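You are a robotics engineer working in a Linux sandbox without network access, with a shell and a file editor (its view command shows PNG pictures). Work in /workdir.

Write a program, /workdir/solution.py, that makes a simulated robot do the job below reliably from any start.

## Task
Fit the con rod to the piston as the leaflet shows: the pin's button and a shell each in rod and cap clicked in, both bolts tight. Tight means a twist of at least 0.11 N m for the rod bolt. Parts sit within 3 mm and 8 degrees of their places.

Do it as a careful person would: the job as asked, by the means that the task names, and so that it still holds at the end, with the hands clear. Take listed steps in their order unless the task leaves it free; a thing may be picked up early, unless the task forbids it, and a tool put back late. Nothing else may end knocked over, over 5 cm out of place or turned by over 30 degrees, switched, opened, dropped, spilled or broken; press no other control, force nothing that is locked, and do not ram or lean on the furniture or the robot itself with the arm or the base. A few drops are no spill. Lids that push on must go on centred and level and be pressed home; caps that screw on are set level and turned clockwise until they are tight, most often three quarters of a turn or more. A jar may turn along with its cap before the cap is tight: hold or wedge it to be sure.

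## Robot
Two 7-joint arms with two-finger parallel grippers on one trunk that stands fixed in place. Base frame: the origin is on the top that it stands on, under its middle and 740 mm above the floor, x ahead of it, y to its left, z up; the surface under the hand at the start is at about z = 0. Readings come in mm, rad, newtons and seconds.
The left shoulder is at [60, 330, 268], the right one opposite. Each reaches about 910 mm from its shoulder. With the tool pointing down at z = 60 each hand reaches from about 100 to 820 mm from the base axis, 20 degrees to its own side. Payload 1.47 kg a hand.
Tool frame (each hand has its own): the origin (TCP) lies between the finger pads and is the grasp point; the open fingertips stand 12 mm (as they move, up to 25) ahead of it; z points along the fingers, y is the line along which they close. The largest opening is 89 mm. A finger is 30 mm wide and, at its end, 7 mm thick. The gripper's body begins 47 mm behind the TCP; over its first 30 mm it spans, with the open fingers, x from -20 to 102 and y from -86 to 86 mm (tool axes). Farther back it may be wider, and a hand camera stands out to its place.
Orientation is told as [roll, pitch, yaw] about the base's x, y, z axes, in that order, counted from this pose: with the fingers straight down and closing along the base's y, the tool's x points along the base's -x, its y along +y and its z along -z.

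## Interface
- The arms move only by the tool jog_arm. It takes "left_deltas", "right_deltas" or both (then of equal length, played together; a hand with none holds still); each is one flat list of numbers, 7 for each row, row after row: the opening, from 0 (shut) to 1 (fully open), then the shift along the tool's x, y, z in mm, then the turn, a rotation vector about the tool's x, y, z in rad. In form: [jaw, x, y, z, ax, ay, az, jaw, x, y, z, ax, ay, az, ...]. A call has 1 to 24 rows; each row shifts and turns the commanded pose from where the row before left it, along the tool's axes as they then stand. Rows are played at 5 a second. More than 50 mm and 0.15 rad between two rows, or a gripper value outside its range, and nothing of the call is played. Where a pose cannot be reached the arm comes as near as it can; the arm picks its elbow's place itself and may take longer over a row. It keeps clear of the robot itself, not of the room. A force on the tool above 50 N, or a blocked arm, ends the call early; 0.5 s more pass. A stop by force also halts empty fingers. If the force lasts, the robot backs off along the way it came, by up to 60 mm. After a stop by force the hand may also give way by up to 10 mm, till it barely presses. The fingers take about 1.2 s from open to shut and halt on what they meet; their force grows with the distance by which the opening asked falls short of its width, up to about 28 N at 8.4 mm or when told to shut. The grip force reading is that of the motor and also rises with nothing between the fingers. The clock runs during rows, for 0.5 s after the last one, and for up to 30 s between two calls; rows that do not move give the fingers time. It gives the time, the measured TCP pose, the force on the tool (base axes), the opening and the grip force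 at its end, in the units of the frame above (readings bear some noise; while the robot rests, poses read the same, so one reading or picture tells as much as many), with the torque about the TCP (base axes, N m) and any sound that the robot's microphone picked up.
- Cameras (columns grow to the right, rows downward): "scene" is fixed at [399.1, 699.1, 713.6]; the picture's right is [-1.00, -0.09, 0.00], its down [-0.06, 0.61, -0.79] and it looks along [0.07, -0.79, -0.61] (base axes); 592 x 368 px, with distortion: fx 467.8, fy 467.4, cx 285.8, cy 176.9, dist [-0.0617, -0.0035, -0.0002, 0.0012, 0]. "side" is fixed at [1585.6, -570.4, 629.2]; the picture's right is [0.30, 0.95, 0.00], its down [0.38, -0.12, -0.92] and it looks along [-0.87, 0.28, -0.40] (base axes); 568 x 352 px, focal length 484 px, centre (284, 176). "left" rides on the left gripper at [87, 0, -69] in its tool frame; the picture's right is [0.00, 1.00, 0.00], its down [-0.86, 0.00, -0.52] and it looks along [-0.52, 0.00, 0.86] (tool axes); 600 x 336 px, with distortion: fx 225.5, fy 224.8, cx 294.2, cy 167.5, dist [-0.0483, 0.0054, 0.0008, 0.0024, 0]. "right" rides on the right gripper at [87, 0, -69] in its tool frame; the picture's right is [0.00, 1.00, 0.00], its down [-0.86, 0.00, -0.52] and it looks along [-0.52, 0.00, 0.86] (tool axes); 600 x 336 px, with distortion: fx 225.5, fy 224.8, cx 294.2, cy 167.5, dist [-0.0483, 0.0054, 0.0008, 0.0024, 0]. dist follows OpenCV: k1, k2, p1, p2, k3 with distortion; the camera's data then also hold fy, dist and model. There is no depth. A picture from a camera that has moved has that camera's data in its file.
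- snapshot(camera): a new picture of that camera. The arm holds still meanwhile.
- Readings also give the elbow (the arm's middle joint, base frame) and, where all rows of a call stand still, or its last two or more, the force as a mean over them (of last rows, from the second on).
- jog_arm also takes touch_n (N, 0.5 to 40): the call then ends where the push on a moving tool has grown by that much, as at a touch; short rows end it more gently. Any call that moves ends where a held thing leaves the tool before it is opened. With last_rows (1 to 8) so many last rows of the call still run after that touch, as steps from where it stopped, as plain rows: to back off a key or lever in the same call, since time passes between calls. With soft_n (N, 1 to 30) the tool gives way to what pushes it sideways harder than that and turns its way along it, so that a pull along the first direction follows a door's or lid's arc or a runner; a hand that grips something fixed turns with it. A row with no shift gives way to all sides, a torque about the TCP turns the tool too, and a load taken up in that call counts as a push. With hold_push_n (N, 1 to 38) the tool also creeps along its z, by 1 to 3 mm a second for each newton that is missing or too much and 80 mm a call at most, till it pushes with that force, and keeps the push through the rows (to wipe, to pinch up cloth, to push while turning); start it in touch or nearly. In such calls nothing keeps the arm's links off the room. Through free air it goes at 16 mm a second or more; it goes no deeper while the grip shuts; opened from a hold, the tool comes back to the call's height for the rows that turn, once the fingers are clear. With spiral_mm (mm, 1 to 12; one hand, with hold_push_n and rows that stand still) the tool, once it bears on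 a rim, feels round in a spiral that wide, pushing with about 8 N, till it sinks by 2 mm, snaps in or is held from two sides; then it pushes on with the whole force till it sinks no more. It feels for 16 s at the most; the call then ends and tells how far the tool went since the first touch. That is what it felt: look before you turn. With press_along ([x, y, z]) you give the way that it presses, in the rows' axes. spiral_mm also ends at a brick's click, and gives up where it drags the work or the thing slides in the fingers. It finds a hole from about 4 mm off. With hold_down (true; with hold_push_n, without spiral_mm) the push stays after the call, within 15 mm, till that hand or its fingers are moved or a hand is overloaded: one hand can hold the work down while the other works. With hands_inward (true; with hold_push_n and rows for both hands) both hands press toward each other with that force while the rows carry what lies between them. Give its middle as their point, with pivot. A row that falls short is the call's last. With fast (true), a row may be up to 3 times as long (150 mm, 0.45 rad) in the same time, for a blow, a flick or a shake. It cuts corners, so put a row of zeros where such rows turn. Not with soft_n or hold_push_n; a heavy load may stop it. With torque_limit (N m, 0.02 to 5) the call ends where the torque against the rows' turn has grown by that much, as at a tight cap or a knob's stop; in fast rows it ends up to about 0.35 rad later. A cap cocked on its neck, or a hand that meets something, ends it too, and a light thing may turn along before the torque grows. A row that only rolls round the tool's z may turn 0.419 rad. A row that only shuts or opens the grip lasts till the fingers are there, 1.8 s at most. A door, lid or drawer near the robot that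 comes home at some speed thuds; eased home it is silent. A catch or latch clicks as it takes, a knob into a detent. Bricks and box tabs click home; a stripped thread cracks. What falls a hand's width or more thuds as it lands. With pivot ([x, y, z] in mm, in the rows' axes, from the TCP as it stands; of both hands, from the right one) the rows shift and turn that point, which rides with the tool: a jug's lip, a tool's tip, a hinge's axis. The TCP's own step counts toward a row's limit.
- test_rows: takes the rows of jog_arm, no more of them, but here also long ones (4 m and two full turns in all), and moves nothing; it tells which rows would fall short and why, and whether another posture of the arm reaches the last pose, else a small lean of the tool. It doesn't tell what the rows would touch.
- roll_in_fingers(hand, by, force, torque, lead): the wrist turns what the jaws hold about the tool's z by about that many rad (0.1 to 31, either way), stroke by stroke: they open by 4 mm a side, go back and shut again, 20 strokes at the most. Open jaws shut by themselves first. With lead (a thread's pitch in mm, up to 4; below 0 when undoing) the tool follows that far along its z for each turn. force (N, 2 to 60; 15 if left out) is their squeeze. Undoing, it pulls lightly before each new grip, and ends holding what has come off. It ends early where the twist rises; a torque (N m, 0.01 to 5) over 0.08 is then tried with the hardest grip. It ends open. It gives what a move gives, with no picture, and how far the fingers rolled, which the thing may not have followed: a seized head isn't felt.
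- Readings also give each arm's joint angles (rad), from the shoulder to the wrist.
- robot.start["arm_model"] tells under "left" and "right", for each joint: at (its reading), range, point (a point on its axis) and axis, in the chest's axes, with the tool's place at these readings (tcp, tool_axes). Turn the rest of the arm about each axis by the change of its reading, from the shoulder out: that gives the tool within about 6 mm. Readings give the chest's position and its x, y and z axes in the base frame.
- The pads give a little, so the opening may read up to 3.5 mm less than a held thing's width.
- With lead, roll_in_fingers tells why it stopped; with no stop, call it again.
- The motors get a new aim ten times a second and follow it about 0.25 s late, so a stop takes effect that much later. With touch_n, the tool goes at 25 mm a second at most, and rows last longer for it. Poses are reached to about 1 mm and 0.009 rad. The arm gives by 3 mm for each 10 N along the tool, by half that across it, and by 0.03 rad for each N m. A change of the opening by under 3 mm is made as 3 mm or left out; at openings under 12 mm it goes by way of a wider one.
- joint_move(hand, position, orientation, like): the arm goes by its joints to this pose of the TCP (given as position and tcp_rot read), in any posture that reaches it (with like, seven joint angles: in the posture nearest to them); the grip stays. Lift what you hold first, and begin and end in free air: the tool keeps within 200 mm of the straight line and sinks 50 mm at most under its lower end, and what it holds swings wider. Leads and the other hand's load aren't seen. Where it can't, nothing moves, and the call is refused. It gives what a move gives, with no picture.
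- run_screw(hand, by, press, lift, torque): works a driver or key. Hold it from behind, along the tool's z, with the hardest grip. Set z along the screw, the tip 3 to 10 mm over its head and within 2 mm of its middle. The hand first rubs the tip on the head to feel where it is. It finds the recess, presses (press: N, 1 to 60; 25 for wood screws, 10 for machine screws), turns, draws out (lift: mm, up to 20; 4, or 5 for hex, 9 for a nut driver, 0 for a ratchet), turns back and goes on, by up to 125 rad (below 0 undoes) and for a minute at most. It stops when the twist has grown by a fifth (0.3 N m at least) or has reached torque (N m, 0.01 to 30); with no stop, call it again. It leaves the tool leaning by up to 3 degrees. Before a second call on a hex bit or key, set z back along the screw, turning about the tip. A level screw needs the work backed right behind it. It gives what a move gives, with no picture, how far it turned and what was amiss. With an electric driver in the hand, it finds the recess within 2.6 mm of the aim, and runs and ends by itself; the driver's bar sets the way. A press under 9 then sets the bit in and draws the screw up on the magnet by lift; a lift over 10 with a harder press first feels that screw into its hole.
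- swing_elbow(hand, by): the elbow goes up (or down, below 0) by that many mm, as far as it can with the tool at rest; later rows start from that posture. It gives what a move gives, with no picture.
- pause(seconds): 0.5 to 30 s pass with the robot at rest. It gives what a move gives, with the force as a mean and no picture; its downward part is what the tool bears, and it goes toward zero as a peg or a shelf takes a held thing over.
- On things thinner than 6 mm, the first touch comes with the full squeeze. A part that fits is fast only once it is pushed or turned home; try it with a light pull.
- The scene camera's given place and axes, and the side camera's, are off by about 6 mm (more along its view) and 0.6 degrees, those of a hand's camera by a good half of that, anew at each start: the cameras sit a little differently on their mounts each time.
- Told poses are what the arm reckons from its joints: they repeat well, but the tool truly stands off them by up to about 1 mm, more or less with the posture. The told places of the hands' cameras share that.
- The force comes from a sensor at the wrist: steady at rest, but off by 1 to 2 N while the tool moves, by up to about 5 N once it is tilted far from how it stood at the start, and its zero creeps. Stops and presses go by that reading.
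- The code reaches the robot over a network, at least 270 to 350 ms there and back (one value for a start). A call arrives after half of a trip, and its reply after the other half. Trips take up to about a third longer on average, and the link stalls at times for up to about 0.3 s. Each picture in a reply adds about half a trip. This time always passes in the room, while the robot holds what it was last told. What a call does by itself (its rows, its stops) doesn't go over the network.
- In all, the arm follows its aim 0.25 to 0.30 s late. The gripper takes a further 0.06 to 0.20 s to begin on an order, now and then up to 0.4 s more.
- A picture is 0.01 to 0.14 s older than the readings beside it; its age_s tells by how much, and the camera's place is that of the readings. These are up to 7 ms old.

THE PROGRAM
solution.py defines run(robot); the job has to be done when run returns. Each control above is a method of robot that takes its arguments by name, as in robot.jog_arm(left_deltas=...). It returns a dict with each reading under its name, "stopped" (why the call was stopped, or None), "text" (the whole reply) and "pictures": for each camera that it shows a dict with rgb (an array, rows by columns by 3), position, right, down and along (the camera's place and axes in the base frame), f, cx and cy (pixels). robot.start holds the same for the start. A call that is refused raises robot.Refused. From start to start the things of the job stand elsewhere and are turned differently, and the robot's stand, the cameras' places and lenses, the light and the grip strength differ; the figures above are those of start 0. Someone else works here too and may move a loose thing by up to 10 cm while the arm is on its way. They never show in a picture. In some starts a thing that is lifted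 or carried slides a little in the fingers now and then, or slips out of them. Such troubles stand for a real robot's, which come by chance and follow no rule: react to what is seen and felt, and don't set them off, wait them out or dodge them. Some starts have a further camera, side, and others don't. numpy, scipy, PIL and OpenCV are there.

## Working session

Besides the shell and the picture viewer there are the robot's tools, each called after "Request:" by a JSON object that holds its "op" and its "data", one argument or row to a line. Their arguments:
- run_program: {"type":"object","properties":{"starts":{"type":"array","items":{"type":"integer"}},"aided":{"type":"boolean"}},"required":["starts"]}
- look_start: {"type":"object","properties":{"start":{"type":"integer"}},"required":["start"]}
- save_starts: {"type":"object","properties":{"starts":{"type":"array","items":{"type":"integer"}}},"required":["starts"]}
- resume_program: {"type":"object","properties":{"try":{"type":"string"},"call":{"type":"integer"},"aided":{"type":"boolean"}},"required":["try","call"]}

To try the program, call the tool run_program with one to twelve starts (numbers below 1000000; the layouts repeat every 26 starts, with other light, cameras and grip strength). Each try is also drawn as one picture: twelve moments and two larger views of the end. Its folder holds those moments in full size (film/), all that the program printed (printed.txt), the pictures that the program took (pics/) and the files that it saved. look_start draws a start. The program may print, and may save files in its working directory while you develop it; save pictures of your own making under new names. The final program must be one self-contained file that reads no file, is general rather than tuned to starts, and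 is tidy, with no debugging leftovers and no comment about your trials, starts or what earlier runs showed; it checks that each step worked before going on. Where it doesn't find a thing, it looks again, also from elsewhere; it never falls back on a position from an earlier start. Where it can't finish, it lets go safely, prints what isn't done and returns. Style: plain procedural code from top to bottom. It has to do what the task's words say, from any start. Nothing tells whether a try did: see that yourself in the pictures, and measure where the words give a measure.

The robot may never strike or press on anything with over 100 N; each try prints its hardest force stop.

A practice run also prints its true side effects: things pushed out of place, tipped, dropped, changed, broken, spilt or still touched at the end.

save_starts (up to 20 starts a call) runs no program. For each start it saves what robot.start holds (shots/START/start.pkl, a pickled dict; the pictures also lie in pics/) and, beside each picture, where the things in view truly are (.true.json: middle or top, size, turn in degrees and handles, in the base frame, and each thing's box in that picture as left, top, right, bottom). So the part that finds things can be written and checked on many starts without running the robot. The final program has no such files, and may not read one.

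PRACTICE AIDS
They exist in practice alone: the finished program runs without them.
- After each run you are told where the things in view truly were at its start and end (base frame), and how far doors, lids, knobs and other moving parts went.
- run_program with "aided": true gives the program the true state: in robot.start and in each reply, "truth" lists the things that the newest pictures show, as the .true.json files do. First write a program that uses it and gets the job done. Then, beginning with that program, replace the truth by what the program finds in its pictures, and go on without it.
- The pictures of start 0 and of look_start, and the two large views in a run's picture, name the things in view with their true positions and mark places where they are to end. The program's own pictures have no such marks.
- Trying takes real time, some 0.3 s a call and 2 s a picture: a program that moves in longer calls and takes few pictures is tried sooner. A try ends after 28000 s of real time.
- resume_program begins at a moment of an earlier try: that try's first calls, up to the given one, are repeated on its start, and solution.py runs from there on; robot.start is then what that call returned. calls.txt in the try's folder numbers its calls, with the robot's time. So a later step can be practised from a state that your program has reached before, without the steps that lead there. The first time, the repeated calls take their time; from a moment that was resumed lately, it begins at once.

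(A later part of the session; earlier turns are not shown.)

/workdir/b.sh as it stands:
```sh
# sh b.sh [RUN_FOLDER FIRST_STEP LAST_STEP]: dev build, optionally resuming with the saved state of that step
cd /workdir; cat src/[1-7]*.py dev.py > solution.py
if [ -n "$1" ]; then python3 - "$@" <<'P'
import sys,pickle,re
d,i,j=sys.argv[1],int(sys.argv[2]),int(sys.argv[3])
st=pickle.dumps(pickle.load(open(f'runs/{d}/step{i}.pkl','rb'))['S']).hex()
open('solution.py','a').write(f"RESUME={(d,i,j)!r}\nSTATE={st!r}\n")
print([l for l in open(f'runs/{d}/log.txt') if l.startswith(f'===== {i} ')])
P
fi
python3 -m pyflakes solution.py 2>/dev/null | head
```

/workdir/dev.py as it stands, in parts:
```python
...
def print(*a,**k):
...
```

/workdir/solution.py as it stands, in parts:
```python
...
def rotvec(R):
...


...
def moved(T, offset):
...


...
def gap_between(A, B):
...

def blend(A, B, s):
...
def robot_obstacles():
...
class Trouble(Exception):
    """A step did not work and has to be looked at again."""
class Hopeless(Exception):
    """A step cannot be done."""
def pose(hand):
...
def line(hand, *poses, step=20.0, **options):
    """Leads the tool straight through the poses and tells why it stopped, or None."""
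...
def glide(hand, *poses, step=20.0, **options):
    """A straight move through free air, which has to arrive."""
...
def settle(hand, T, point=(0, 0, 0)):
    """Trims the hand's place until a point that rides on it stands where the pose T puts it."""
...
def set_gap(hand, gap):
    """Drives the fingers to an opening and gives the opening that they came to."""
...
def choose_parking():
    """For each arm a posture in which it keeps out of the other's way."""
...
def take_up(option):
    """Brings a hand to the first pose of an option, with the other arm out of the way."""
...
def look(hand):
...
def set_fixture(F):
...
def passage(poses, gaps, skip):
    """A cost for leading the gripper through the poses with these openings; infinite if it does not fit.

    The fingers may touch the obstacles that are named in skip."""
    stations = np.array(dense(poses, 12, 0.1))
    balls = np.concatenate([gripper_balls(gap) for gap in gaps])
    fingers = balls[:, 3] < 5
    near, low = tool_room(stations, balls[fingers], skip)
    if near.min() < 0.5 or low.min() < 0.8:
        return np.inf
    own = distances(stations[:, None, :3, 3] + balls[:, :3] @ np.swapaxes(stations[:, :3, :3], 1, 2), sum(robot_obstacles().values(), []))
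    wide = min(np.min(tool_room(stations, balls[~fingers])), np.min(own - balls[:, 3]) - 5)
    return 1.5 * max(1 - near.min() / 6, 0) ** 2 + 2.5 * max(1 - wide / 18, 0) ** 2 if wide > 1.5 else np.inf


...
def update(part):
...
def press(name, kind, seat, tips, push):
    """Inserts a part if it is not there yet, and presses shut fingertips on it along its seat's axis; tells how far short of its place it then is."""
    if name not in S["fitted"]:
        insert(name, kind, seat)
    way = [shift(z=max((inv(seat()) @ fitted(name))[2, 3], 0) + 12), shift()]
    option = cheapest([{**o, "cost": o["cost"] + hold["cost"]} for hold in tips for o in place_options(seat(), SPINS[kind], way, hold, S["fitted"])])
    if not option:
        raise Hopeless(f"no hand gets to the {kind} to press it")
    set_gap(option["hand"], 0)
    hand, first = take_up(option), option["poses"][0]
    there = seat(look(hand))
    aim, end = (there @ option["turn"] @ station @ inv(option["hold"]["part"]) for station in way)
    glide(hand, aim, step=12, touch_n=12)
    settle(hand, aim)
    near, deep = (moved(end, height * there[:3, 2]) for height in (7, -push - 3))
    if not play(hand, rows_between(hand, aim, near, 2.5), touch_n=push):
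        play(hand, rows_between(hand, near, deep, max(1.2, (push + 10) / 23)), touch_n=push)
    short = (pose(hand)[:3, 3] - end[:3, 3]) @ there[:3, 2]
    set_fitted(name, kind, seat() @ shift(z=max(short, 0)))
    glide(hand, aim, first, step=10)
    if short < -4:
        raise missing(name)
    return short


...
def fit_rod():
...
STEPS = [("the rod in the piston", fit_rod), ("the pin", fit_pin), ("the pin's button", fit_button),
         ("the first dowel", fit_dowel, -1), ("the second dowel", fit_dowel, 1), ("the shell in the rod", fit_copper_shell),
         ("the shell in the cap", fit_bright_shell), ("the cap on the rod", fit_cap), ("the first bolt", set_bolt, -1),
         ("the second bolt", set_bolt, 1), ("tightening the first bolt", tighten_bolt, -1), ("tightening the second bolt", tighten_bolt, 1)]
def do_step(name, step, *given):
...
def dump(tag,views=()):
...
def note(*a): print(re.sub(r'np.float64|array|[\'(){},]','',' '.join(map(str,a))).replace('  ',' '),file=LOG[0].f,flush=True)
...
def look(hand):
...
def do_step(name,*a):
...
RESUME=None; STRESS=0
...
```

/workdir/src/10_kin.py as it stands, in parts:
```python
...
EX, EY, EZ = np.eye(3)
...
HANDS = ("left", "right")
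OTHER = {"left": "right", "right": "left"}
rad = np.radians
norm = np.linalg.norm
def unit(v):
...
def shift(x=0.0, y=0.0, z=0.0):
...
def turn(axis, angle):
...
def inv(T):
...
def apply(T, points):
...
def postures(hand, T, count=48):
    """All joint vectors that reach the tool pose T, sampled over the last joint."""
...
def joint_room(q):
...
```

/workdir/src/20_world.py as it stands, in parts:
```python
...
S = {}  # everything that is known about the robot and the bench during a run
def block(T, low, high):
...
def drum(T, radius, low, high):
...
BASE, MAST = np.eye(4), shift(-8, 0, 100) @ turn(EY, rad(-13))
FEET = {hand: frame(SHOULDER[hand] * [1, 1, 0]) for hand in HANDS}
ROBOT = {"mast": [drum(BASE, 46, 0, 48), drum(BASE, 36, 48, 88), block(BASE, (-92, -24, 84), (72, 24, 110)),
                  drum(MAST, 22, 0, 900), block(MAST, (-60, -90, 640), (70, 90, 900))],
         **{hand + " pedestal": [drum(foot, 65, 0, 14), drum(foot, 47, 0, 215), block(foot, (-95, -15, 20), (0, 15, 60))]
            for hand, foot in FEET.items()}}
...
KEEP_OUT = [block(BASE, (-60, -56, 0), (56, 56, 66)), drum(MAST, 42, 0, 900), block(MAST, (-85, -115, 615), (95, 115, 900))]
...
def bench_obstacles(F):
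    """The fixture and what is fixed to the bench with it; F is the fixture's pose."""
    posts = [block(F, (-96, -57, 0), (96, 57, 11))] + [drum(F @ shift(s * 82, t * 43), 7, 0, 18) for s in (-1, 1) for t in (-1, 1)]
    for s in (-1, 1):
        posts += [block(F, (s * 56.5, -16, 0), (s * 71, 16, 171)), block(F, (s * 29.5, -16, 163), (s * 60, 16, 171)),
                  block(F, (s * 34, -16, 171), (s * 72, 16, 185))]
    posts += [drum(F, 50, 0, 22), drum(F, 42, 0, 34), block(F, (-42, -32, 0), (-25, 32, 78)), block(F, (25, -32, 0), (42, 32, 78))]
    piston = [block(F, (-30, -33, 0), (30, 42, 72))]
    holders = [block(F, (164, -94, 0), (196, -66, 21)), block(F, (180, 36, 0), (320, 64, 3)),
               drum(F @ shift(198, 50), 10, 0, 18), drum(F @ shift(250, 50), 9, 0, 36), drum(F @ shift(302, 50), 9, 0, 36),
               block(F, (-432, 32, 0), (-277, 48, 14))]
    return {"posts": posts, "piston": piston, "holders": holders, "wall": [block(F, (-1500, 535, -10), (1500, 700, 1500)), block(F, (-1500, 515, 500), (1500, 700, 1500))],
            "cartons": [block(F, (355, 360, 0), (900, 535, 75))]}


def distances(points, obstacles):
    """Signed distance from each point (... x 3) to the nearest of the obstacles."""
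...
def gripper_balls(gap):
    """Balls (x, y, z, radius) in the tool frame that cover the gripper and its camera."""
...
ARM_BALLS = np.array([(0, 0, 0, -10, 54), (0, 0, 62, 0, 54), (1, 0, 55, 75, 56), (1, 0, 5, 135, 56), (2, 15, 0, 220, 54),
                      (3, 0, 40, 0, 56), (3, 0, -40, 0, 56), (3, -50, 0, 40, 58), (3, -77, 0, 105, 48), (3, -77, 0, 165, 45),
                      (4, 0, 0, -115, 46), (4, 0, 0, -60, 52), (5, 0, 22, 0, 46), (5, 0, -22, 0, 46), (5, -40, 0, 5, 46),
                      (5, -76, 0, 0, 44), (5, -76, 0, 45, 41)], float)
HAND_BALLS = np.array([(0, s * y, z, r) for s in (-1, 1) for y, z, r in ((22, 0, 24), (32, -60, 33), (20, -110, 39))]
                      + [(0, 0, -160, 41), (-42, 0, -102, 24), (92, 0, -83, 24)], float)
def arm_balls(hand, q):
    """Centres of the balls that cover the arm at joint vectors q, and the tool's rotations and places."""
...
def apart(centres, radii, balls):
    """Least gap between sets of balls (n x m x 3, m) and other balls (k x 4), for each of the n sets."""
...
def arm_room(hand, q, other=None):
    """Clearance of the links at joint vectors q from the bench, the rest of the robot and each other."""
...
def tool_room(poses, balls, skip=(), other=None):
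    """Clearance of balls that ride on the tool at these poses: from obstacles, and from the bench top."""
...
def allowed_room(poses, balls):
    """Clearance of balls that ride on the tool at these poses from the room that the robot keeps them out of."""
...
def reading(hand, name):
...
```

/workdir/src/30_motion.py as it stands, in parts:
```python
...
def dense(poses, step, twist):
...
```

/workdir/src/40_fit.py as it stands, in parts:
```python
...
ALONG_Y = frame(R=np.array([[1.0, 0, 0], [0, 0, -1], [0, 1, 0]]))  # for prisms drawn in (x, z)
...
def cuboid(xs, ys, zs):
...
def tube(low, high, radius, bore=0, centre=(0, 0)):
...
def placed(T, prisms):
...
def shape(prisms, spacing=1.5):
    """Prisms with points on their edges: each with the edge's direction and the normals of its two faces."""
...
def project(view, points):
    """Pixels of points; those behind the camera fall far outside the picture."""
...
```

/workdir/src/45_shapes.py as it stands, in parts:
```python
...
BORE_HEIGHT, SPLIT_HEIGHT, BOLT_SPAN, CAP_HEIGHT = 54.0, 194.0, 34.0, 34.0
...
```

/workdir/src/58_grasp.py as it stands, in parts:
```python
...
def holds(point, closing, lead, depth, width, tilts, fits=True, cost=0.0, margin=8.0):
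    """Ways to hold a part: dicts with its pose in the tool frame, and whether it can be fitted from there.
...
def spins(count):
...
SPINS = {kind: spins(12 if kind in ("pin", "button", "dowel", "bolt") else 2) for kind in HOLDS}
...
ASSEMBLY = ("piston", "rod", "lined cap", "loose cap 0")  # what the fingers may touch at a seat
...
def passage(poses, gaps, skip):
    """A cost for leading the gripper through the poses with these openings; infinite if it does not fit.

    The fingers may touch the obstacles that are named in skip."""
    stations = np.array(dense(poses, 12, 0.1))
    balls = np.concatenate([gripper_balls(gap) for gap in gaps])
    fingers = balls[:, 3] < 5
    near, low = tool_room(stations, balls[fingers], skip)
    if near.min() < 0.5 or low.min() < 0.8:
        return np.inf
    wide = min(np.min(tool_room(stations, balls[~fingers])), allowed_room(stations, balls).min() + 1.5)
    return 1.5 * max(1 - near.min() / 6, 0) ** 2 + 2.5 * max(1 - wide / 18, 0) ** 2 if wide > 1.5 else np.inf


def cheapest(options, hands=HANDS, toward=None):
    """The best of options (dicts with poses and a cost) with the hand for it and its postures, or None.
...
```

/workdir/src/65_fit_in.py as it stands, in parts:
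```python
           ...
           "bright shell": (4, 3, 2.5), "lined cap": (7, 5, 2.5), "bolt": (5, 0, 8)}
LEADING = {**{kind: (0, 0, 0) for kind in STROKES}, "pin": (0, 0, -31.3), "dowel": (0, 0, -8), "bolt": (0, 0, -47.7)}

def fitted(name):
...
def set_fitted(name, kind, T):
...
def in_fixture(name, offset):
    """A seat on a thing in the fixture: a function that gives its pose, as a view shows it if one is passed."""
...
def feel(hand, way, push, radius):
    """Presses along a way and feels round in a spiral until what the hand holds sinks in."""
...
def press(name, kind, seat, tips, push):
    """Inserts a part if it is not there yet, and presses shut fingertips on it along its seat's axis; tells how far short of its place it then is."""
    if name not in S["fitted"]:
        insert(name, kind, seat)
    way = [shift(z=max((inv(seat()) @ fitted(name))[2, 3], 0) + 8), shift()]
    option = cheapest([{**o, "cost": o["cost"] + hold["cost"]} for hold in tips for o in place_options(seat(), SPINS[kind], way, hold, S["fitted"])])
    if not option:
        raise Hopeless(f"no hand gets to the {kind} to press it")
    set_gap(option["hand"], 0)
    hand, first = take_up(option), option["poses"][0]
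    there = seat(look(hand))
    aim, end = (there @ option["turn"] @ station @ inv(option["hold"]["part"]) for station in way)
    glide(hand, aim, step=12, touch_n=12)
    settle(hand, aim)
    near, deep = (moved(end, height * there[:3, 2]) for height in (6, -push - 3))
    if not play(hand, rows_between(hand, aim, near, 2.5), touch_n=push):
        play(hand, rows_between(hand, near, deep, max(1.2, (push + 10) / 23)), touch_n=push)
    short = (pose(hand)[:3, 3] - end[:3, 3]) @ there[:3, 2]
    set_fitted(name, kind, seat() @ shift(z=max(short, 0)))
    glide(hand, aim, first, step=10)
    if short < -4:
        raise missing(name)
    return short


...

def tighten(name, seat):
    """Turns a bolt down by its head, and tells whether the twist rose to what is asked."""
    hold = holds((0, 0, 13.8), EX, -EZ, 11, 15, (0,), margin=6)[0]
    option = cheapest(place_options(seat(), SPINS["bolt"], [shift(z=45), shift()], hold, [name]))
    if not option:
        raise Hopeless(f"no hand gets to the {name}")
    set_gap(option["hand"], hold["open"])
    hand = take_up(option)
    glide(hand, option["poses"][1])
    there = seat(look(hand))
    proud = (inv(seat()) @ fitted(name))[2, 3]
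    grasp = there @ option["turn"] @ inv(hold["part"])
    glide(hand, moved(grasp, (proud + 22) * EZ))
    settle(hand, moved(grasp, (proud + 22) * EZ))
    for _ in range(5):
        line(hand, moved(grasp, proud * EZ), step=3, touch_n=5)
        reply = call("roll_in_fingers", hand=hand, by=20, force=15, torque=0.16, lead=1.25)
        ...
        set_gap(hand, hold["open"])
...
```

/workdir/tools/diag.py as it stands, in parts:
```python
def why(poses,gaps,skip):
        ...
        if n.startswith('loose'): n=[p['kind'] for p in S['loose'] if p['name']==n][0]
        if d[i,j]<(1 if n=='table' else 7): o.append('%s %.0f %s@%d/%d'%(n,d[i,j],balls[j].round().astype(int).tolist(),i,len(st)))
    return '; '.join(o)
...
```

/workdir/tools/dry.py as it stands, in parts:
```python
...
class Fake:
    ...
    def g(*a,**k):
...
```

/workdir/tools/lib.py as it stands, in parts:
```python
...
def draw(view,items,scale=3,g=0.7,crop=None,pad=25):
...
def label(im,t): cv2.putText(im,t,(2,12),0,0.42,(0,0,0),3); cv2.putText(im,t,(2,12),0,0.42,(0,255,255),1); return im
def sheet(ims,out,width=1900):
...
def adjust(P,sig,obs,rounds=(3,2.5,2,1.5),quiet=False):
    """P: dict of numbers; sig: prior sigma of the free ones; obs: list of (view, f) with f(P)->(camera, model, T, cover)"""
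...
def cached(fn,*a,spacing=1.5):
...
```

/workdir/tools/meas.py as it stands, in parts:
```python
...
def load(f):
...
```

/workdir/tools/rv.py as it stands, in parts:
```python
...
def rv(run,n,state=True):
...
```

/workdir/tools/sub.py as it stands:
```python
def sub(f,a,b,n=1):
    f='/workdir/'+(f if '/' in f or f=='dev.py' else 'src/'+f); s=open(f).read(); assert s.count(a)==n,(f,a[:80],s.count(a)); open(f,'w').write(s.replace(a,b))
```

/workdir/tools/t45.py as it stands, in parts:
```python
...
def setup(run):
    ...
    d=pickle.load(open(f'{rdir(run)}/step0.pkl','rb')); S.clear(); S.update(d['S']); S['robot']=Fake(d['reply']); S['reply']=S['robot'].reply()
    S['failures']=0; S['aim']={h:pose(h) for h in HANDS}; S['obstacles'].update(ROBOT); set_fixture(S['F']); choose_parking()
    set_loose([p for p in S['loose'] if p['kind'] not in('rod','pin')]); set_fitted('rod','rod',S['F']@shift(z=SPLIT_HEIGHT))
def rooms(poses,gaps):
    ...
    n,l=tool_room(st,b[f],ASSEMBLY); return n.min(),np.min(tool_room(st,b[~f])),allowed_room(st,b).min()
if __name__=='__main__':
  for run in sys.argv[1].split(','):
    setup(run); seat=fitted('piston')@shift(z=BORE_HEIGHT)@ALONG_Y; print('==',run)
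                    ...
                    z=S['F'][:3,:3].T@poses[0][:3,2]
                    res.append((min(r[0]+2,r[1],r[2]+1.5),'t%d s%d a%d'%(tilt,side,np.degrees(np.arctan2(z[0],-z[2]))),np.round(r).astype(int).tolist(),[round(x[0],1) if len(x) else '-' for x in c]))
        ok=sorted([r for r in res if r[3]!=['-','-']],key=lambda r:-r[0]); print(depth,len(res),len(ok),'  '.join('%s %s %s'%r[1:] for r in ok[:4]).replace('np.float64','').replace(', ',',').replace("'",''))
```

```bash
cd /workdir && cat > tools/t46.py <<'E'
exec(open('tools/t45.py').read().split("if __name__=='__main__':\n  for run")[0])
run=sys.argv[1]; setup(run); seat=fitted('piston')@shift(z=BORE_HEIGHT)@ALONG_Y; print('==',run)
def which(poses,gap):
    st=np.array(dense(poses,12,.1)); b=gripper_balls(gap); c=st[:,None,:3,3]+b[:,:3]@np.swapaxes(st[:,:3,:3],1,2); o=[]
    for n,sol in [('KO',KEEP_OUT)]+[(n,s) for n,s in S['obstacles'].items() if n!='piston']:
        d=(distances(c,sol)-b[:,3]).min(0)
        if d.min()<3: o.append('%s %.0f %s'%(n[:8],d.min(),b[d.argmin(),:3].round().astype(int).tolist()))
    return o
for depth in (34,42,48,52):
    res=[]
    for tilt in (35,50,58,65,72,78,84,90,100,110):
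        for side,hold in enumerate(holds((0,4,31.3),EX,-EZ,depth,23.8,(tilt,))):
            for G in spins(36):
                poses=[seat@G@shift(z=z)@inv(hold['part']) for z in (67,depth+6)]
                if poses[0][2,2]>0.15: continue
                r=rooms(poses,[28]); z=S['F'][:3,:3].T@poses[0][:3,2]
                res.append((min(r[0]+2,r[1],r[2]+1.5),'t%d s%d a%d'%(tilt,side,np.degrees(np.arctan2(z[0],-z[2]))),poses))
    for sc,name,poses in sorted(res,key=lambda r:-r[0])[:4]:
        info=[]
        for h in HANDS:
            q=postures(h,poses[0],72); info.append('%s n%d room %.0f'%(h[0],len(q),arm_room(h,q,S['parked'][OTHER[h]])[joint_room(q)>.1].max() if (joint_room(q)>.1).any() else -99))
        print(depth,name,round(sc),which(poses,28),info)
E
export OMP_NUM_THREADS=1 OPENBLAS_NUM_THREADS=1; (python3 tools/t46.py 033_start15 > /tmp/a.txt 2>&1 & python3 tools/t46.py 033_start23 > /tmp/b.txt 2>&1; wait); cat /tmp/a.txt /tmp/b.txt | cut -c1-220
```

```text
== 033_start15
34 t100 s1 a-70 -2 ['mast -0 [12, 17, -10]', 'posts -2 [-8, -25, -21]'] ['l n55 room -9', 'r n103 room -9']
34 t100 s1 a69 -2 ['mast -0 [12, -17, -10]', 'posts -2 [-8, 25, -21]'] ['l n103 room -10', 'r n55 room -10']
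34 t78 s1 a80 -2 ['KO -1 [8, 25, -21]', 'mast -2 [8, -25, -21]', 'posts -1 [-12, 17, 22]'] ['l n126 room -37', 'r n56 room -37']
34 t78 s1 a-79 -2 ['KO -1 [8, -25, -21]', 'mast -2 [8, 25, -21]', 'posts -1 [-12, -17, 22]', 'loose bo -2 [4, -27, -88]'] ['l n56 room -37', 'r n126 room -37']
42 t90 s0 a69 1 ['mast 1 [-8, 25, -21]', 'posts -0 [12, -17, 22]'] ['l n86 room -31', 'r n54 room -31']
42 t90 s1 a69 1 ['mast 1 [8, -25, -21]', 'posts -0 [-12, 17, 22]'] ['l n82 room -31', 'r n54 room -31']
42 t90 s0 a-69 1 ['mast 1 [-8, -25, -21]', 'posts -0 [12, 17, 22]'] ['l n54 room -30', 'r n86 room -30']
42 t90 s1 a-69 1 ['mast 1 [8, 25, -21]', 'posts -0 [-12, -17, 22]'] ['l n54 room -30', 'r n86 room -30']
48 t90 s1 a-59 2 ['posts 0 [-12, -17, 22]'] ['l n53 room -19', 'r n74 room -9']
48 t90 s1 a59 2 ['posts 0 [-12, 17, 22]'] ['l n70 room -10', 'r n53 room -19']
48 t90 s0 a-59 2 ['posts 0 [12, 17, 22]'] ['l n54 room -19', 'r n70 room -9']
48 t90 s0 a59 2 ['posts 0 [12, -17, 22]'] ['l n68 room -10', 'r n54 room -19']
52 t90 s1 a-59 2 ['posts 0 [-12, -17, 22]'] ['l n53 room -18', 'r n77 room -8']
52 t90 s1 a59 2 ['posts 0 [-12, 17, 22]'] ['l n77 room -9', 'r n53 room -18']
52 t84 s0 a-59 2 ['posts 0 [12, 17, 22]'] ['l n54 room -22', 'r n54 room -99']
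52 t84 s0 a60 2 ['posts 0 [12, -17, 22]'] ['l n56 room -99', 'r n54 room -22']
== 033_start23
34 t110 s1 a80 -16 ['KO -17 [12, -17, 22]', 'posts -14 [-5, -38, -60]'] ['l n105 room 46', 'r n0 room -99']
34 t110 s1 a70 -17 ['KO -18 [12, -17, 22]', 'posts -14 [-5, -38, -60]'] ['l n110 room 65', 'r n0 room -99']
34 t100 s0 a80 -18 ['KO -20 [-12, 17, 22]', 'posts -11 [0, -50, -51]'] ['l n107 room 51', 'r n0 room -99']
34 t100 s1 a80 -18 ['KO -20 [12, -17, 22]', 'posts -11 [0, 50, -51]'] ['l n108 room 51', 'r n0 room -99']
42 t100 s0 a70 -11 ['KO -13 [-12, 17, 22]', 'posts -10 [15, 38, -60]'] ['l n112 room 66', 'r n0 room -99']
42 t100 s1 a70 -11 ['KO -13 [12, -17, 22]', 'posts -1 [-8, 25, -21]'] ['l n113 room 66', 'r n0 room -99']
42 t100 s0 a-79 -11 ['KO -13 [-12, 17, 22]', 'posts -11 [0, 50, -51]'] ['l n112 room 41', 'r n147 room 41']
42 t100 s0 a80 -11 ['KO -12 [-12, 17, 22]', 'posts -11 [0, -50, -51]'] ['l n110 room 51', 'r n0 room -99']
48 t100 s1 a70 -5 ['KO -7 [12, -17, 22]', 'posts -1 [-8, 25, -21]'] ['l n113 room 66', 'r n0 room -99']
48 t100 s1 a-69 -6 ['KO -7 [12, -17, 22]', 'posts -2 [-8, -25, -21]'] ['l n116 room 68', 'r n173 room 65']
48 t90 s0 a79 -6 ['KO -8 [-12, 17, 22]', 'posts -6 [0, -50, -51]'] ['l n108 room 49', 'r n0 room -99']
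48 t90 s1 a79 -6 ['KO -8 [12, -17, 22]', 'posts -6 [0, 50, -51]'] ['l n109 room 49', 'r n0 room -99']
52 t100 s1 a70 -1 ['KO -3 [12, -17, 22]', 'posts -1 [-8, 25, -21]'] ['l n113 room 66', 'r n0 room -99']
52 t90 s0 a69 -3 ['KO -4 [-12, 17, 22]', 'posts -0 [12, -17, 22]'] ['l n112 room 67', 'r n0 room -99']
52 t90 s1 a69 -3 ['KO -4 [12, -17, 22]', 'posts -0 [-12, 17, 22]'] ['l n114 room 67', 'r n0 room -99']
52 t84 s0 a69 -3 ['KO -5 [-12, 17, 22]', 'posts -0 [12, -17, 22]'] ['l n110 room 68', 'r n0 room -99']
```

```bash
cd /workdir && cat > tools/t47.py <<'E'
exec(open('tools/t45.py').read().split("if __name__=='__main__':\n  for run")[0])
def why(hand,q):
    c,R,p=arm_balls(hand,q[None]); c=c[0]; r=ARM_BALLS[:,4]; o=[]
    for n,sol in [('KO',KEEP_OUT)]+[(n,s) for n,s in S['obstacles'].items() if n!=hand+' pedestal']:
        d=(distances(c,sol)-r)[3:]; o.append((d.min(),n[:8]+':%d'%(d.argmin()+3)))
    o.append(((c[:,2]-r).min(),'floor'))
    far=np.r_[np.c_[c[10:],r[10:]],np.c_[p+HAND_BALLS[:,:3]@R[0].T,HAND_BALLS[:,3]]]; g=cdist(far[:,:3],c[:12])-far[:,3:]-r[:12]
    i=np.unravel_index(g[:,:4].argmin(),g[:,:4].shape); o.append((g[:,:4].min()-14,'fold%d/%d'%(i[0]+10,i[1]))); o.append((g[7:,4:].min()-8,'fold2'))
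    o.append((apart(np.r_[c,far[7:,:3]][None],np.r_[r,far[7:,3]],S['parked'][OTHER[hand]])[0]-16,'other'))
    return ' '.join('%s %.0f'%(n,d) for d,n in sorted(o)[:3])
if __name__=='__main__':
  setup(sys.argv[1]); seat=fitted('piston')@shift(z=BORE_HEIGHT)@ALONG_Y
  for depth in (42,48):
    res=[]
    for tilt in (58,65,72,78,84,90,100):
        for side,hold in enumerate(holds((0,4,31.3),EX,-EZ,depth,23.8,(tilt,))):
            for G in spins(72):
                poses=[seat@G@shift(z=z)@inv(hold['part']) for z in (67,depth+6)]
                if poses[0][2,2]>0.15: continue
                r=rooms(poses,[28]); z=S['F'][:3,:3].T@poses[0][:3,2]
                if min(r[0]+2,r[1],r[2]+1.5)<-4: continue
                for h in HANDS:
                    q=postures(h,poses[0],144); q=q[joint_room(q)>.08]
                    if len(q):
                        a=arm_room(h,q,S['parked'][OTHER[h]]); res.append((min(a.max()/2,r[0]+2,r[1],r[2]+1.5),'t%d s%d a%d'%(tilt,side,np.degrees(np.arctan2(z[0],-z[2]))),np.round(r).astype(int),h,q[a.argmax()]))
    for sc,name,r,h,q in sorted(res,key=lambda r:-r[0])[:8]: print(depth,name,r,h,q,why(h,q))
E
python3 tools/t47.py 033_start15
```

```text
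42 t90 s1 a-54 [ 0 -1 15] right [-1.29  0.32  2.61  3.07  2.97  0.59  1.45] KO:15 1 fold15/1 6 fold2 74
42 t90 s1 a54 [ 0 -1 15] left [ 1.54  0.29 -2.93  3.08 -2.96  0.61 -1.58] KO:15 0 fold15/0 14 fold2 74
42 t100 s1 a-70 [-1 -2 17] left [-0.65  1.95 -1.78  1.32  0.92  2.58  0.44] KO:15 -4 fold2 13 right pe:15 20
42 t100 s1 a-70 [-1 -2 17] right [-1.04  1.5   0.81  2.84  2.96  0.13 -0.44] KO:15 -4 holders:12 10 fold15/1 24
42 t100 s1 a69 [-1 -2 17] left [ 0.81  0.99 -1.19  3.   -2.3   0.46 -0.82] KO:15 -5 fold10/2 -3 fold2 73
42 t100 s1 a69 [-1 -2 17] right [ 0.81  1.19  0.91  1.44 -0.39  2.1  -1.07] KO:15 -5 other -2 left ped:15 19
42 t90 s0 a-59 [ 0 -1 15] right [ 2.32 -1.04 -1.91  3.06  2.97  0.57 -2.92] KO:15 -11 fold15/0 14 fold2 74
42 t90 s1 a-59 [ 0 -1 15] right [ 2.32 -1.04 -1.91  3.06  2.97  0.57  0.23] KO:15 -11 fold15/0 14 fold2 74
48 t90 s0 a-54 [ 1 -1 21] right [-1.26  0.32  2.54  3.06  2.93  0.58 -1.7 ] KO:15 2 fold15/1 3 fold2 74
48 t90 s0 a54 [ 1 -1 21] left [ 1.51  0.29 -2.86  3.07 -2.92  0.6   1.58] KO:15 2 fold15/0 16 fold2 74
48 t90 s1 a-54 [ 1 -1 20] right [-1.28  0.32  2.56  3.07  2.93  0.59  1.45] KO:15 2 fold15/1 4 fold2 74
48 t90 s1 a54 [ 1 -1 20] left [ 1.53  0.29 -2.88  3.07 -2.92  0.6  -1.58] KO:15 2 fold15/0 16 fold2 74
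48 t100 s1 a-70 [-1 -2 23] left [-0.63  1.91 -1.74  1.32  0.9   2.56  0.48] KO:15 0 fold2 14 right pe:15 24
48 t100 s1 a-70 [-1 -2 23] right [-1.04  1.49  0.82  2.83  2.97  0.11 -0.44] KO:15 0 holders:12 10 fold15/1 25
48 t100 s1 a69 [-1 -2 23] left [ 0.83  1.01 -1.19  2.98 -2.28  0.43 -0.82] KO:15 -1 fold10/2 -0 fold2 73
48 t100 s1 a69 [-1 -2 23] right [ 0.83  1.16  0.86  1.44 -0.37  2.09 -1.11] KO:15 -1 other -1 left ped:15 23
```

```bash
cd /workdir && cat > tools/t48.py <<'E'
exec(open('tools/rv.py').read())
c=[]
for f in glob.glob('runs/033_start1[59]/views/*.pkl')+glob.glob('runs/032_start22/views/*.pkl'):
    m=pickle.load(open(f,'rb'))['view']; C=m['camera']; p=np.array([40,0,90]); loc=apply(inv(C),p)
    if loc[2]>60 and abs(loc[0]/loc[2])<1 and abs(loc[1]/loc[2])<.55 and norm(loc)<420: c.append((f,C[:3,3],norm(loc)))
pick=[min(c,key=lambda e:e[1][2])]
for _ in range(5): pick.append(max(c,key=lambda e:min(norm(unit(e[1]-(40,0,90))-unit(o[1]-(40,0,90))) for o in pick)))
ims=[]
for f,C,d in pick:
    v=rv(f.split('/')[1],int(f[-7:-4])); px=project(v,np.array([30.,0,80])); r=int(225*130/d); crop=[max(int(px[0]-r),0),max(int(px[1]-r),0),int(px[0]+r),int(px[1]+r)]
    pr=[cuboid((-92,72),(-24,24),(84,110)),tube(0,48,46),tube(48,88,36)]
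    ims.append(label(draw(v,[(shape(pr,4),np.eye(4),[])],scale=250/r,crop=crop),str(C.round())))
sheet(ims,'/tmp/m.png',1550)
E
python3 tools/t48.py
```

```text
(no output)
```

View /tmp/m.png

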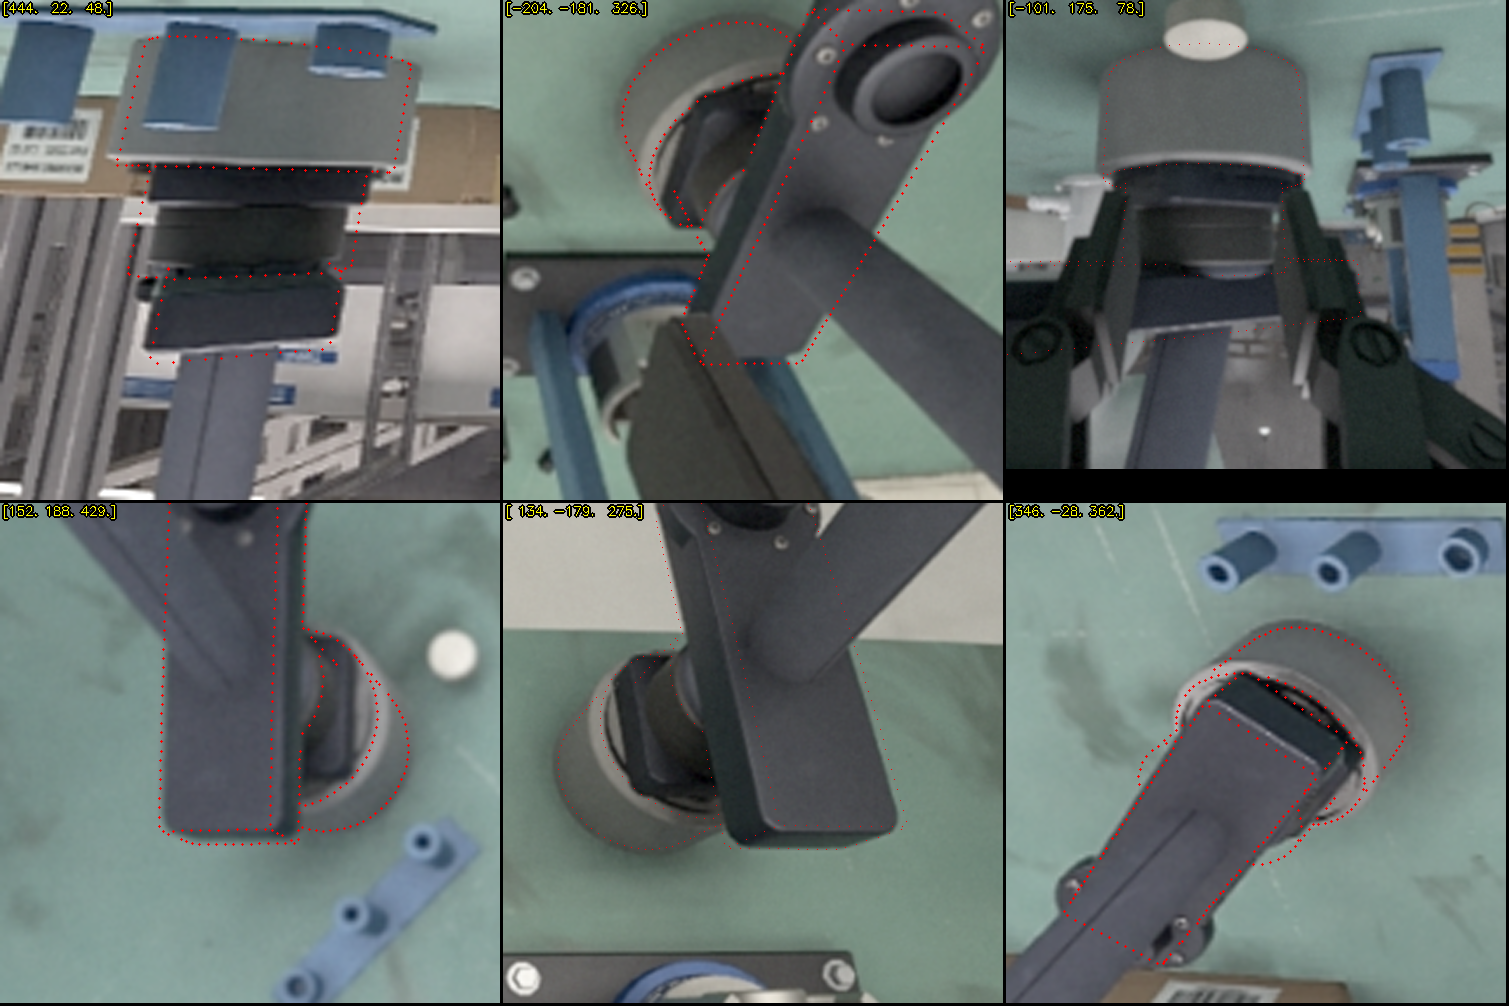

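```bash
cd /workdir && cat > tools/t49.py <<'E'
exec(open('tools/t48.py').read().split("pick=[")[0])
pick=[min(c,key=lambda e:e[1][2])]
for _ in range(15): pick.append(max(c,key=lambda e:min(norm(unit(e[1]-(40,0,90))-unit(o[1]-(40,0,90))) for o in pick)))
vs=[rv(f.split('/')[1],int(f[-7:-4])) for f,_,_ in pick]
def model(tilt,front,w,lo,hi,rb,hb):
    M=shift(0,0,90)@turn(EY,rad(-tilt))
    return placed(M,[cuboid((-30,front),(-w,w),(lo,hi))])+[tube(0,hb,rb)]
P=dict(tilt=12,front=72,w=24,lo=-8,hi=6,rb=49,hb=48); sig=dict(tilt=4,front=4,w=3,lo=5,hi=5,rb=3,hb=3)
def mk(v):
    C=v['camera'].copy()
    return (v,lambda P:(C,cached(model,*[P[k] for k in('tilt','front','w','lo','hi','rb','hb')],spacing=2),np.eye(4),v['gripper']+[tube(48,80,33)]))
P=adjust(P,sig,[mk(v) for v in vs],rounds=(5,4,3,2.5,2,1.5))
ims=[]
for v,(f,C,d) in list(zip(vs,pick))[:6]:
    px=project(v,np.array([30.,0,80])); r=int(225*110/d); crop=[max(int(px[0]-r),0),max(int(px[1]-r),0),int(px[0]+r),int(px[1]+r)]
    ims.append(label(draw(v,[(shape(model(*P.values()),4),np.eye(4),[])],scale=190/r,crop=crop),str(C.round())))
sheet(ims,'/tmp/m.png',1200)
E
python3 tools/t49.py
```

```text
tilt=7.11±0.23  front=75.07±0.16  w=26.43±0.11  lo=-6.27±0.21  hi=10.80±0.22  rb=50.17±0.07  hb=45.55±0.17 rms 0.55
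```

View /tmp/m.png

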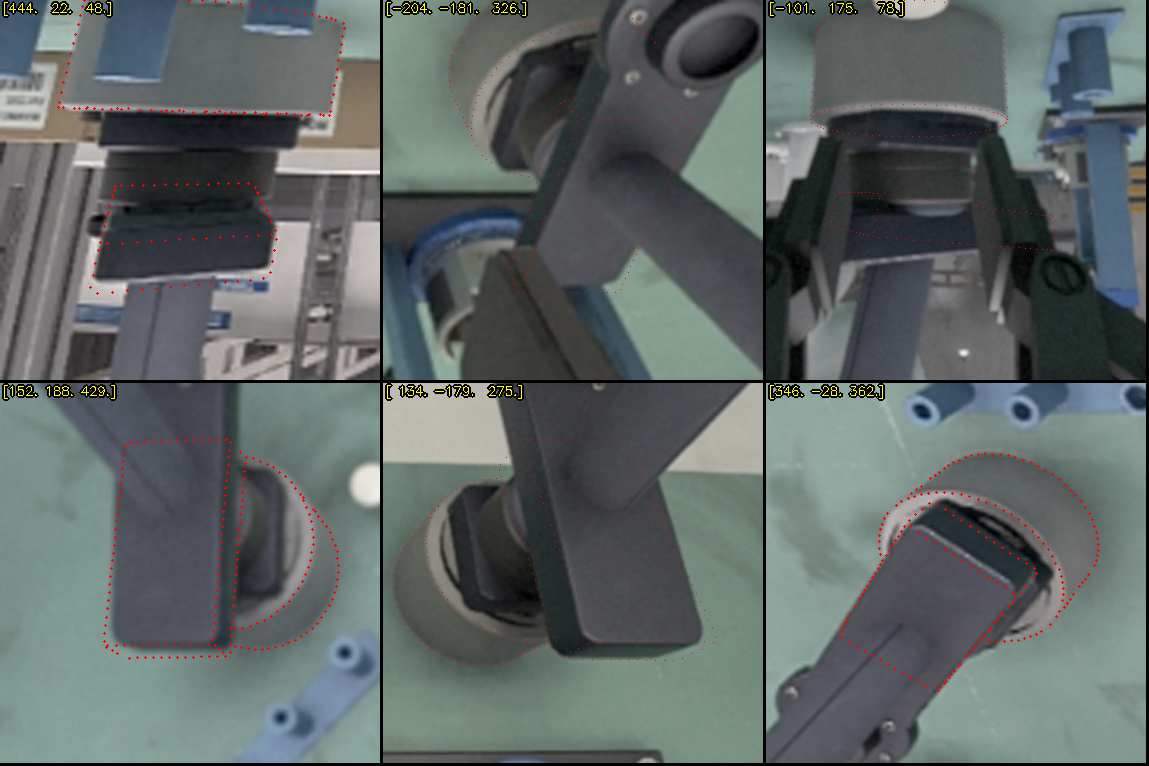

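```bash
cd /workdir && python3 - <<'E'
exec(open('tools/sub.py').read())
sub('src/20_world.py','''[drum(BASE, 46, 0, 48), drum(BASE, 36, 48, 88), block(BASE, (-92, -24, 84), (72, 24, 110)),
''','''[drum(BASE, 50, 0, 46), drum(BASE, 36, 46, 84), block(turn(EY, rad(-7)), (-82, -25, 83), (84, 25, 99)),
''')
E
python3 tools/t47.py 033_start15; sed -i 's/for depth in (42,48):/for depth in eval(os.environ.get("D","(42,48)")):/' tools/t47.py; D="(30,36)" python3 tools/t47.py 033_start15
```

```text
42 t90 s1 a-54 [ 1 -1 15] right [-1.29  0.32  2.61  3.07  2.97  0.59  1.45] KO:15 1 fold15/1 6 fold2 74
42 t90 s1 a54 [ 1 -1 15] left [ 1.54  0.29 -2.93  3.08 -2.96  0.61 -1.58] KO:15 0 fold15/0 14 fold2 74
42 t100 s1 a-70 [-1 -2 17] left [-0.65  1.95 -1.78  1.32  0.92  2.58  0.44] KO:15 -4 fold2 13 right pe:15 20
42 t100 s1 a-70 [-1 -2 17] right [-1.04  1.5   0.81  2.84  2.96  0.13 -0.44] KO:15 -4 holders:12 10 fold15/1 24
42 t100 s1 a69 [-1 -2 17] left [ 0.81  0.99 -1.19  3.   -2.3   0.46 -0.82] KO:15 -5 fold10/2 -3 fold2 73
42 t100 s1 a69 [-1 -2 17] right [ 0.81  1.19  0.91  1.44 -0.39  2.1  -1.07] KO:15 -5 other -2 left ped:15 19
42 t65 s0 a80 [-1 -2 -5] left [ 2.24  1.71  0.81  2.67  2.63 -0.11 -0.19] KO:15 8 floor 8 fold2 61
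42 t65 s0 a80 [-1 -2 -5] right [ 2.6   1.77 -1.4   1.42  0.53  2.21  0.44] KO:15 8 fold2 33 left ped:15 40
48 t90 s0 a-54 [ 1 -1 21] right [-1.26  0.32  2.54  3.06  2.93  0.58 -1.7 ] KO:15 2 fold15/1 3 fold2 74
48 t90 s0 a54 [ 1 -1 21] left [ 1.51  0.29 -2.86  3.07 -2.92  0.6   1.58] KO:15 2 fold15/0 16 fold2 74
48 t90 s1 a-54 [ 1 -1 20] right [-1.28  0.32  2.56  3.07  2.93  0.59  1.45] KO:15 2 fold15/1 4 fold2 74
48 t90 s1 a54 [ 1 -1 20] left [ 1.53  0.29 -2.88  3.07 -2.92  0.6  -1.58] KO:15 2 fold15/0 16 fold2 74
48 t100 s1 a-70 [-1 -2 23] left [-0.63  1.91 -1.74  1.32  0.9   2.56  0.48] KO:15 0 fold2 14 right pe:15 24
48 t100 s1 a-70 [-1 -2 23] right [-1.04  1.49  0.82  2.83  2.97  0.11 -0.44] KO:15 0 holders:12 10 fold15/1 25
48 t100 s1 a69 [-1 -2 23] left [ 0.83  1.01 -1.19  2.98 -2.28  0.43 -0.82] KO:15 -1 fold10/2 -0 fold2 73
48 t100 s1 a69 [-1 -2 23] right [ 0.83  1.16  0.86  1.44 -0.37  2.09 -1.11] KO:15 -1 other -1 left ped:15 23
30 t100 s1 a-70 [-1 -2  5] left [-0.65  1.93 -1.74  1.34  0.89  2.53  0.44] KO:15 -12 right pe:15 12 fold2 15
30 t100 s1 a-70 [-1 -2  5] right [-1.05  1.52  0.75  2.86  2.97  0.16 -0.53] KO:15 -12 holders:12 11 fold15/1 22
30 t100 s1 a69 [-1 -2  5] left [ 0.74  0.91 -1.19  3.03 -2.31  0.56 -0.86] KO:15 -12 fold11/1 -12 fold2 74
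30 t100 s1 a69 [-1 -2  5] right [ 0.84  1.17  0.88  1.45 -0.36  2.08 -1.07] KO:15 -12 other -11 left ped:15 12
30 t78 s0 a-74 [-1 -4 -5] left [-2.35  1.36  1.05  1.41 -0.4   2.15 -0.86] KO:15 -24 right pe:15 0 other 2
30 t78 s0 a-74 [-1 -4 -5] right [-2.81  0.66 -0.98  3.08 -2.24  1.   -1.03] KO:15 -24 fold12/0 24 holders:16 55
30 t78 s1 a-74 [-1 -4 -5] left [-2.33  1.32  1.01  1.41 -0.37  2.13  2.25] KO:15 -24 mast:7 -3 other -0
30 t78 s1 a-74 [-1 -4 -5] right [-2.16  1.57 -0.73  2.87 -2.59  0.19 -2.96] KO:15 -24 floor 37 fold15/0 53
36 t72 s0 a-74 [-1 -3 -3] left [-2.4   1.33  1.02  1.46 -0.32  2.07 -0.86] KO:15 -6 right pe:15 18 mast:7 19
36 t72 s0 a-74 [-1 -3 -3] right [ 2.96  0.33 -0.71  3.08 -2.21  1.25 -1.37] KO:15 -6 fold12/0 23 holders:16 60
36 t72 s0 a75 [-1 -3 -3] left [ 2.17  1.65  0.67  2.76  2.95  0.05 -0.61] KO:15 -6 floor 9 fold15/0 65
36 t72 s0 a75 [-1 -3 -3] right [ 2.54  1.93 -1.64  1.39  0.74  2.38  0.36] KO:15 -6 left ped:15 18 fold2 24
36 t100 s1 a-70 [-1 -2 11] left [-0.65  1.94 -1.76  1.33  0.91  2.56  0.44] KO:15 -8 fold2 14 right pe:15 16
36 t100 s1 a-70 [-1 -2 11] right [-1.05  1.51  0.78  2.85  2.97  0.14 -0.48] KO:15 -8 holders:12 10 fold15/1 23
36 t100 s1 a69 [-1 -2 11] left [ 0.78  0.97 -1.18  3.01 -2.31  0.5  -0.82] KO:15 -9 fold11/1 -6 fold2 73
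36 t100 s1 a69 [-1 -2 11] right [ 0.82  1.18  0.89  1.45 -0.38  2.09 -1.07] KO:15 -9 other -7 left ped:15 15
```

```bash
cd /workdir && python3 - <<'E'
import pickle,glob
for r in ('031_start5','031_start8','031_start10','031_start12','033_start19','024_start2'):
    out=[]
    for f in sorted(glob.glob(f'runs/{r}/views/*.pkl')):
        t=pickle.load(open(f,'rb'))['truth'] or []
        for x in t:
            if 'piston' in x['name']:
                k=(tuple(x['centre']),x['yaw'],x['tilt'])
                if not out or out[-1][1]!=k: out.append((f[-7:-4],k))
    print(r,out[:6])
E
grep -h "roll_" runs/031_start5/log.txt | cut -c1-330 | head -4; grep -h -A3 "# take rod" runs/031_start5/log.txt | cut -c1-120
```

```text
031_start5 [('003', ((382.0, -184.0, 45.0), 135.0, 90)), ('114', ((381.0, -184.0, 45.0), 135.0, 90)), ('149', ((382.0, -184.0, 45.0), 135.0, 90)), ('160', ((381.0, -184.0, 45.0), 135.0, 90)), ('547', ((382.0, -184.0, 45.0), 135.0, 90))]
031_start8 [('003', ((382.0, -184.0, 45.0), 135.0, 90)), ('094', ((381.0, -184.0, 45.0), 135.0, 90)), ('126', ((382.0, -184.0, 45.0), 135.0, 90)), ('137', ((381.0, -184.0, 45.0), 135.0, 90)), ('420', ((382.0, -184.0, 45.0), 134.0, 90))]
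031_start10 [('003', ((382.0, -184.0, 45.0), 135.0, 90)), ('166', ((381.0, -184.0, 45.0), 135.0, 90)), ('484', ((382.0, -184.0, 45.0), 135.0, 90))]
031_start12 [('003', ((453.0, -255.0, 45.0), 135.0, 90)), ('082', ((452.0, -255.0, 45.0), 135.0, 90)), ('113', ((452.0, -254.0, 45.0), 136.0, 90)), ('123', ((452.0, -255.0, 45.0), 135.0, 90)), ('144', ((452.0, -255.0, 45.0), 136.0, 90)), ('448', ((452.0, -254.0, 45.0), 136.0, 90))]
033_start19 [('003', ((210.0, -50.0, 45.0), -90.0, 90)), ('343', ((211.0, -50.0, 45.0), -90.0, 90))]
024_start2 []
535 roll_ r by: 20 forc: 15 torq: 0.16 lead: 1.25 [405.2 -207.6 260.3] f [-0.1 0.0 0.5] g 23.2 [fingers rolled: 19.897 strokes: 7] 
538 roll_ r by: 20 forc: 15 torq: 0.16 lead: 1.25 [406.8 -207.8 258.4] f [0.0 -0.1 0.3] g 25.2 [fingers rolled: 15.359 strokes: 6] 
541 roll_ r by: 20 forc: 15 torq: 0.16 lead: 1.25 [406.2 -207.8 257.3] f [-0.3 -0.3 0.5] g 24.0 the twist at the wrist rose to the torque asked for [fingers rolled: 3.857 strokes: 5] 
560 roll_ r by: 20 forc: 15 torq: 0.16 lead: 1.25 [357.4 -159.4 259.4] f [-0.4 -0.2 0.6] g 24.0 [fingers rolled: 17.453 strokes: 7] 
  # take rod right [2] 4.1 18s
  # fetch right 1.7 [-0.52 -0.52 -0.67] 20s
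70 joint r [492.3 -145.8 341.7] f [-0.4 0.0 -3.6] g 26.8  dq 0.00
71 joint r [474.9 -111.2 270.4] f [0.4 0.5 -3.9] g 26.4  dq 0.04
```

```bash
cd /workdir && mkdir -p src_bak_feed && cp src/*.py src_bak_feed/ && cp src_bak_033/58_grasp.py src_bak_033/65_fit_in.py src/ && python3 - <<'E'
exec(open('tools/sub.py').read())
f='src/58_grasp.py'
sub(f,'''    own = distances(stations[:, None, :3, 3] + balls[:, :3] @ np.swapaxes(stations[:, :3, :3], 1, 2), sum(robot_obstacles().values(), []))
    wide = min(np.min(tool_room(stations, balls[~fingers])), np.min(own - balls[:, 3]) - 5)
''','''    wide = min(np.min(tool_room(stations, balls[~fingers])), allowed_room(stations, balls).min() + 1.5)
''')
sub('src/20_world.py','''    posts += [drum(F, 50, 0, 22), drum(F, 42, 0, 34), block(F, (-42, -32, 0), (-25, 32, 78)), block(F, (25, -32, 0), (42, 32, 78))]
    piston = [block(F, (-30, -33, 0), (30, 42, 72))]
''','''    posts += [drum(F, 50, 0, 22), drum(F, 42, 0, 34), block(F, (-42, -32, 0), (-25, 32, 78)), block(F, (25, -32, 0), (42, 32, 78))]
    piston = [block(F, (-30, -33, 0), (30, 33, 72))]
''')
f='src/65_fit_in.py'
sub(f,'''[2, 3], 0) + 12), shift()]''','''[2, 3], 0) + 9), shift()]''')
sub(f,'''for height in (7, -push - 3))''','''for height in (6, -push - 3))''')
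sub(f,'''def tighten(name, seat):''','''def piston_turn():
    """How far the piston stands turned in the fixture."""
    return rotvec((inv(S["F"]) @ fitted("piston"))[:3, :3])[2]


def turn_by_rod(angle):
    """Lifts the rod off its rests by its big end, turns it about the upright and sets it down again; the piston goes along.

    Without the pin, the small end drives the piston between its bosses, with some play that has to be made up for."""
    seat, hold = in_fixture("rod", np.eye(4)), holds((0, 0, -25.4), EY, -EZ, 11, 24, (0,), margin=5)[0]
    half_turns = round(angle / np.pi)
    options = []
    for whole in (np.pi, -np.pi) if half_turns else (0.0,):
        over = angle - np.pi * half_turns
        angles = [*np.linspace(0, whole, 4), whole + over + (0 if "pin" in S["fitted"] else np.sign(whole or over) * BOSS_PLAY), whole]
        way = [shift(z=60), shift(), *[shift(z=17) @ turn(EZ, a) for a in angles], turn(EZ, whole), shift(z=60) @ turn(EZ, whole)]
        for G in SPINS["rod"]:
            poses = [seat() @ G @ station @ inv(hold["part"]) for station in way]
            options.append({"poses": poses, "cost": passage(poses, [hold["width"]], ASSEMBLY)})
    option = cheapest(options)
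    if not option:
        raise Hopeless("no hand gets to the rod to turn it")
    set_gap(option["hand"], hold["open"])
    hand, planned = take_up(option), seat()
    above, grasp, *turning, down, away = seat(look(hand)) @ inv(planned) @ np.array(option["poses"])
    glide(hand, above, blend(above, grasp, 0.7))
    settle(hand, blend(above, grasp, 0.7))
    if line(hand, grasp, step=4, touch_n=5) or abs(set_gap(hand, 0) - hold["width"] + 1) > 4:
        set_gap(hand, hold["open"])
        line(hand, above)
        raise Trouble("the fingers did not get hold of the rod")
    glide(hand, turning[0], step=4)
    stopped = line(hand, *turning[1:], torque_limit=1.0)
    if stopped or reading(hand, "finger_gap") < hold["width"] - 7:
        line(hand, turning[0]) if gap_between(pose(hand), turning[0])[1] < 0.3 else None
        raise Hopeless(f"the rod could not be turned ({stopped})")
    settle(hand, turning[-1])
    line(hand, moved(down, -4 * EZ), step=2, touch_n=14)
    if pose(hand)[2, 3] > down[2, 3] + 2.5:
        feel(hand, -EZ, 8, 3)
    set_gap(hand, hold["open"])
    for name in ("piston", "rod", "pin", "button"):
        if name in S["fitted"]:
            set_fitted(name, name, S["F"] @ turn(EZ, np.pi * half_turns if name == "rod" else angle) @ inv(S["F"]) @ fitted(name))
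    glide(hand, moved(pose(hand), 60 * EZ), step=12)


def tighten(name, seat):''')
sub(f,'''LEADING = {''','''BOSS_PLAY = rad(7.7)
LEADING = {''')
E
sh b.sh 033_start11 1 1 && cat >> solution.py <<'E'
def resume(robot):
    d,i,j=RESUME; S.update(pickle.loads(bytes.fromhex(STATE))); S.update(robot=robot,reply=robot.start); set_fixture(S['F']); S['obstacles'].update(ROBOT); choose_parking()
    def truth(tag):
        for t in robot.snapshot(camera='scene')['truth']:
            if t['name'] in('slipper piston','con rod'): note('  #',tag,t['name'],t['centre'],t['yaw'],t['tilt'])
    truth('before'); turn_by_rod(np.pi); truth('after'); do_step(*STEPS[1]); do_step(*STEPS[2]); truth('button'); dump('turned')
    turn_by_rod(np.pi); truth('back'); fit_rod(); truth('pressed')
E
```

```text
['===== 1 the pin call 93 186s\n']
```

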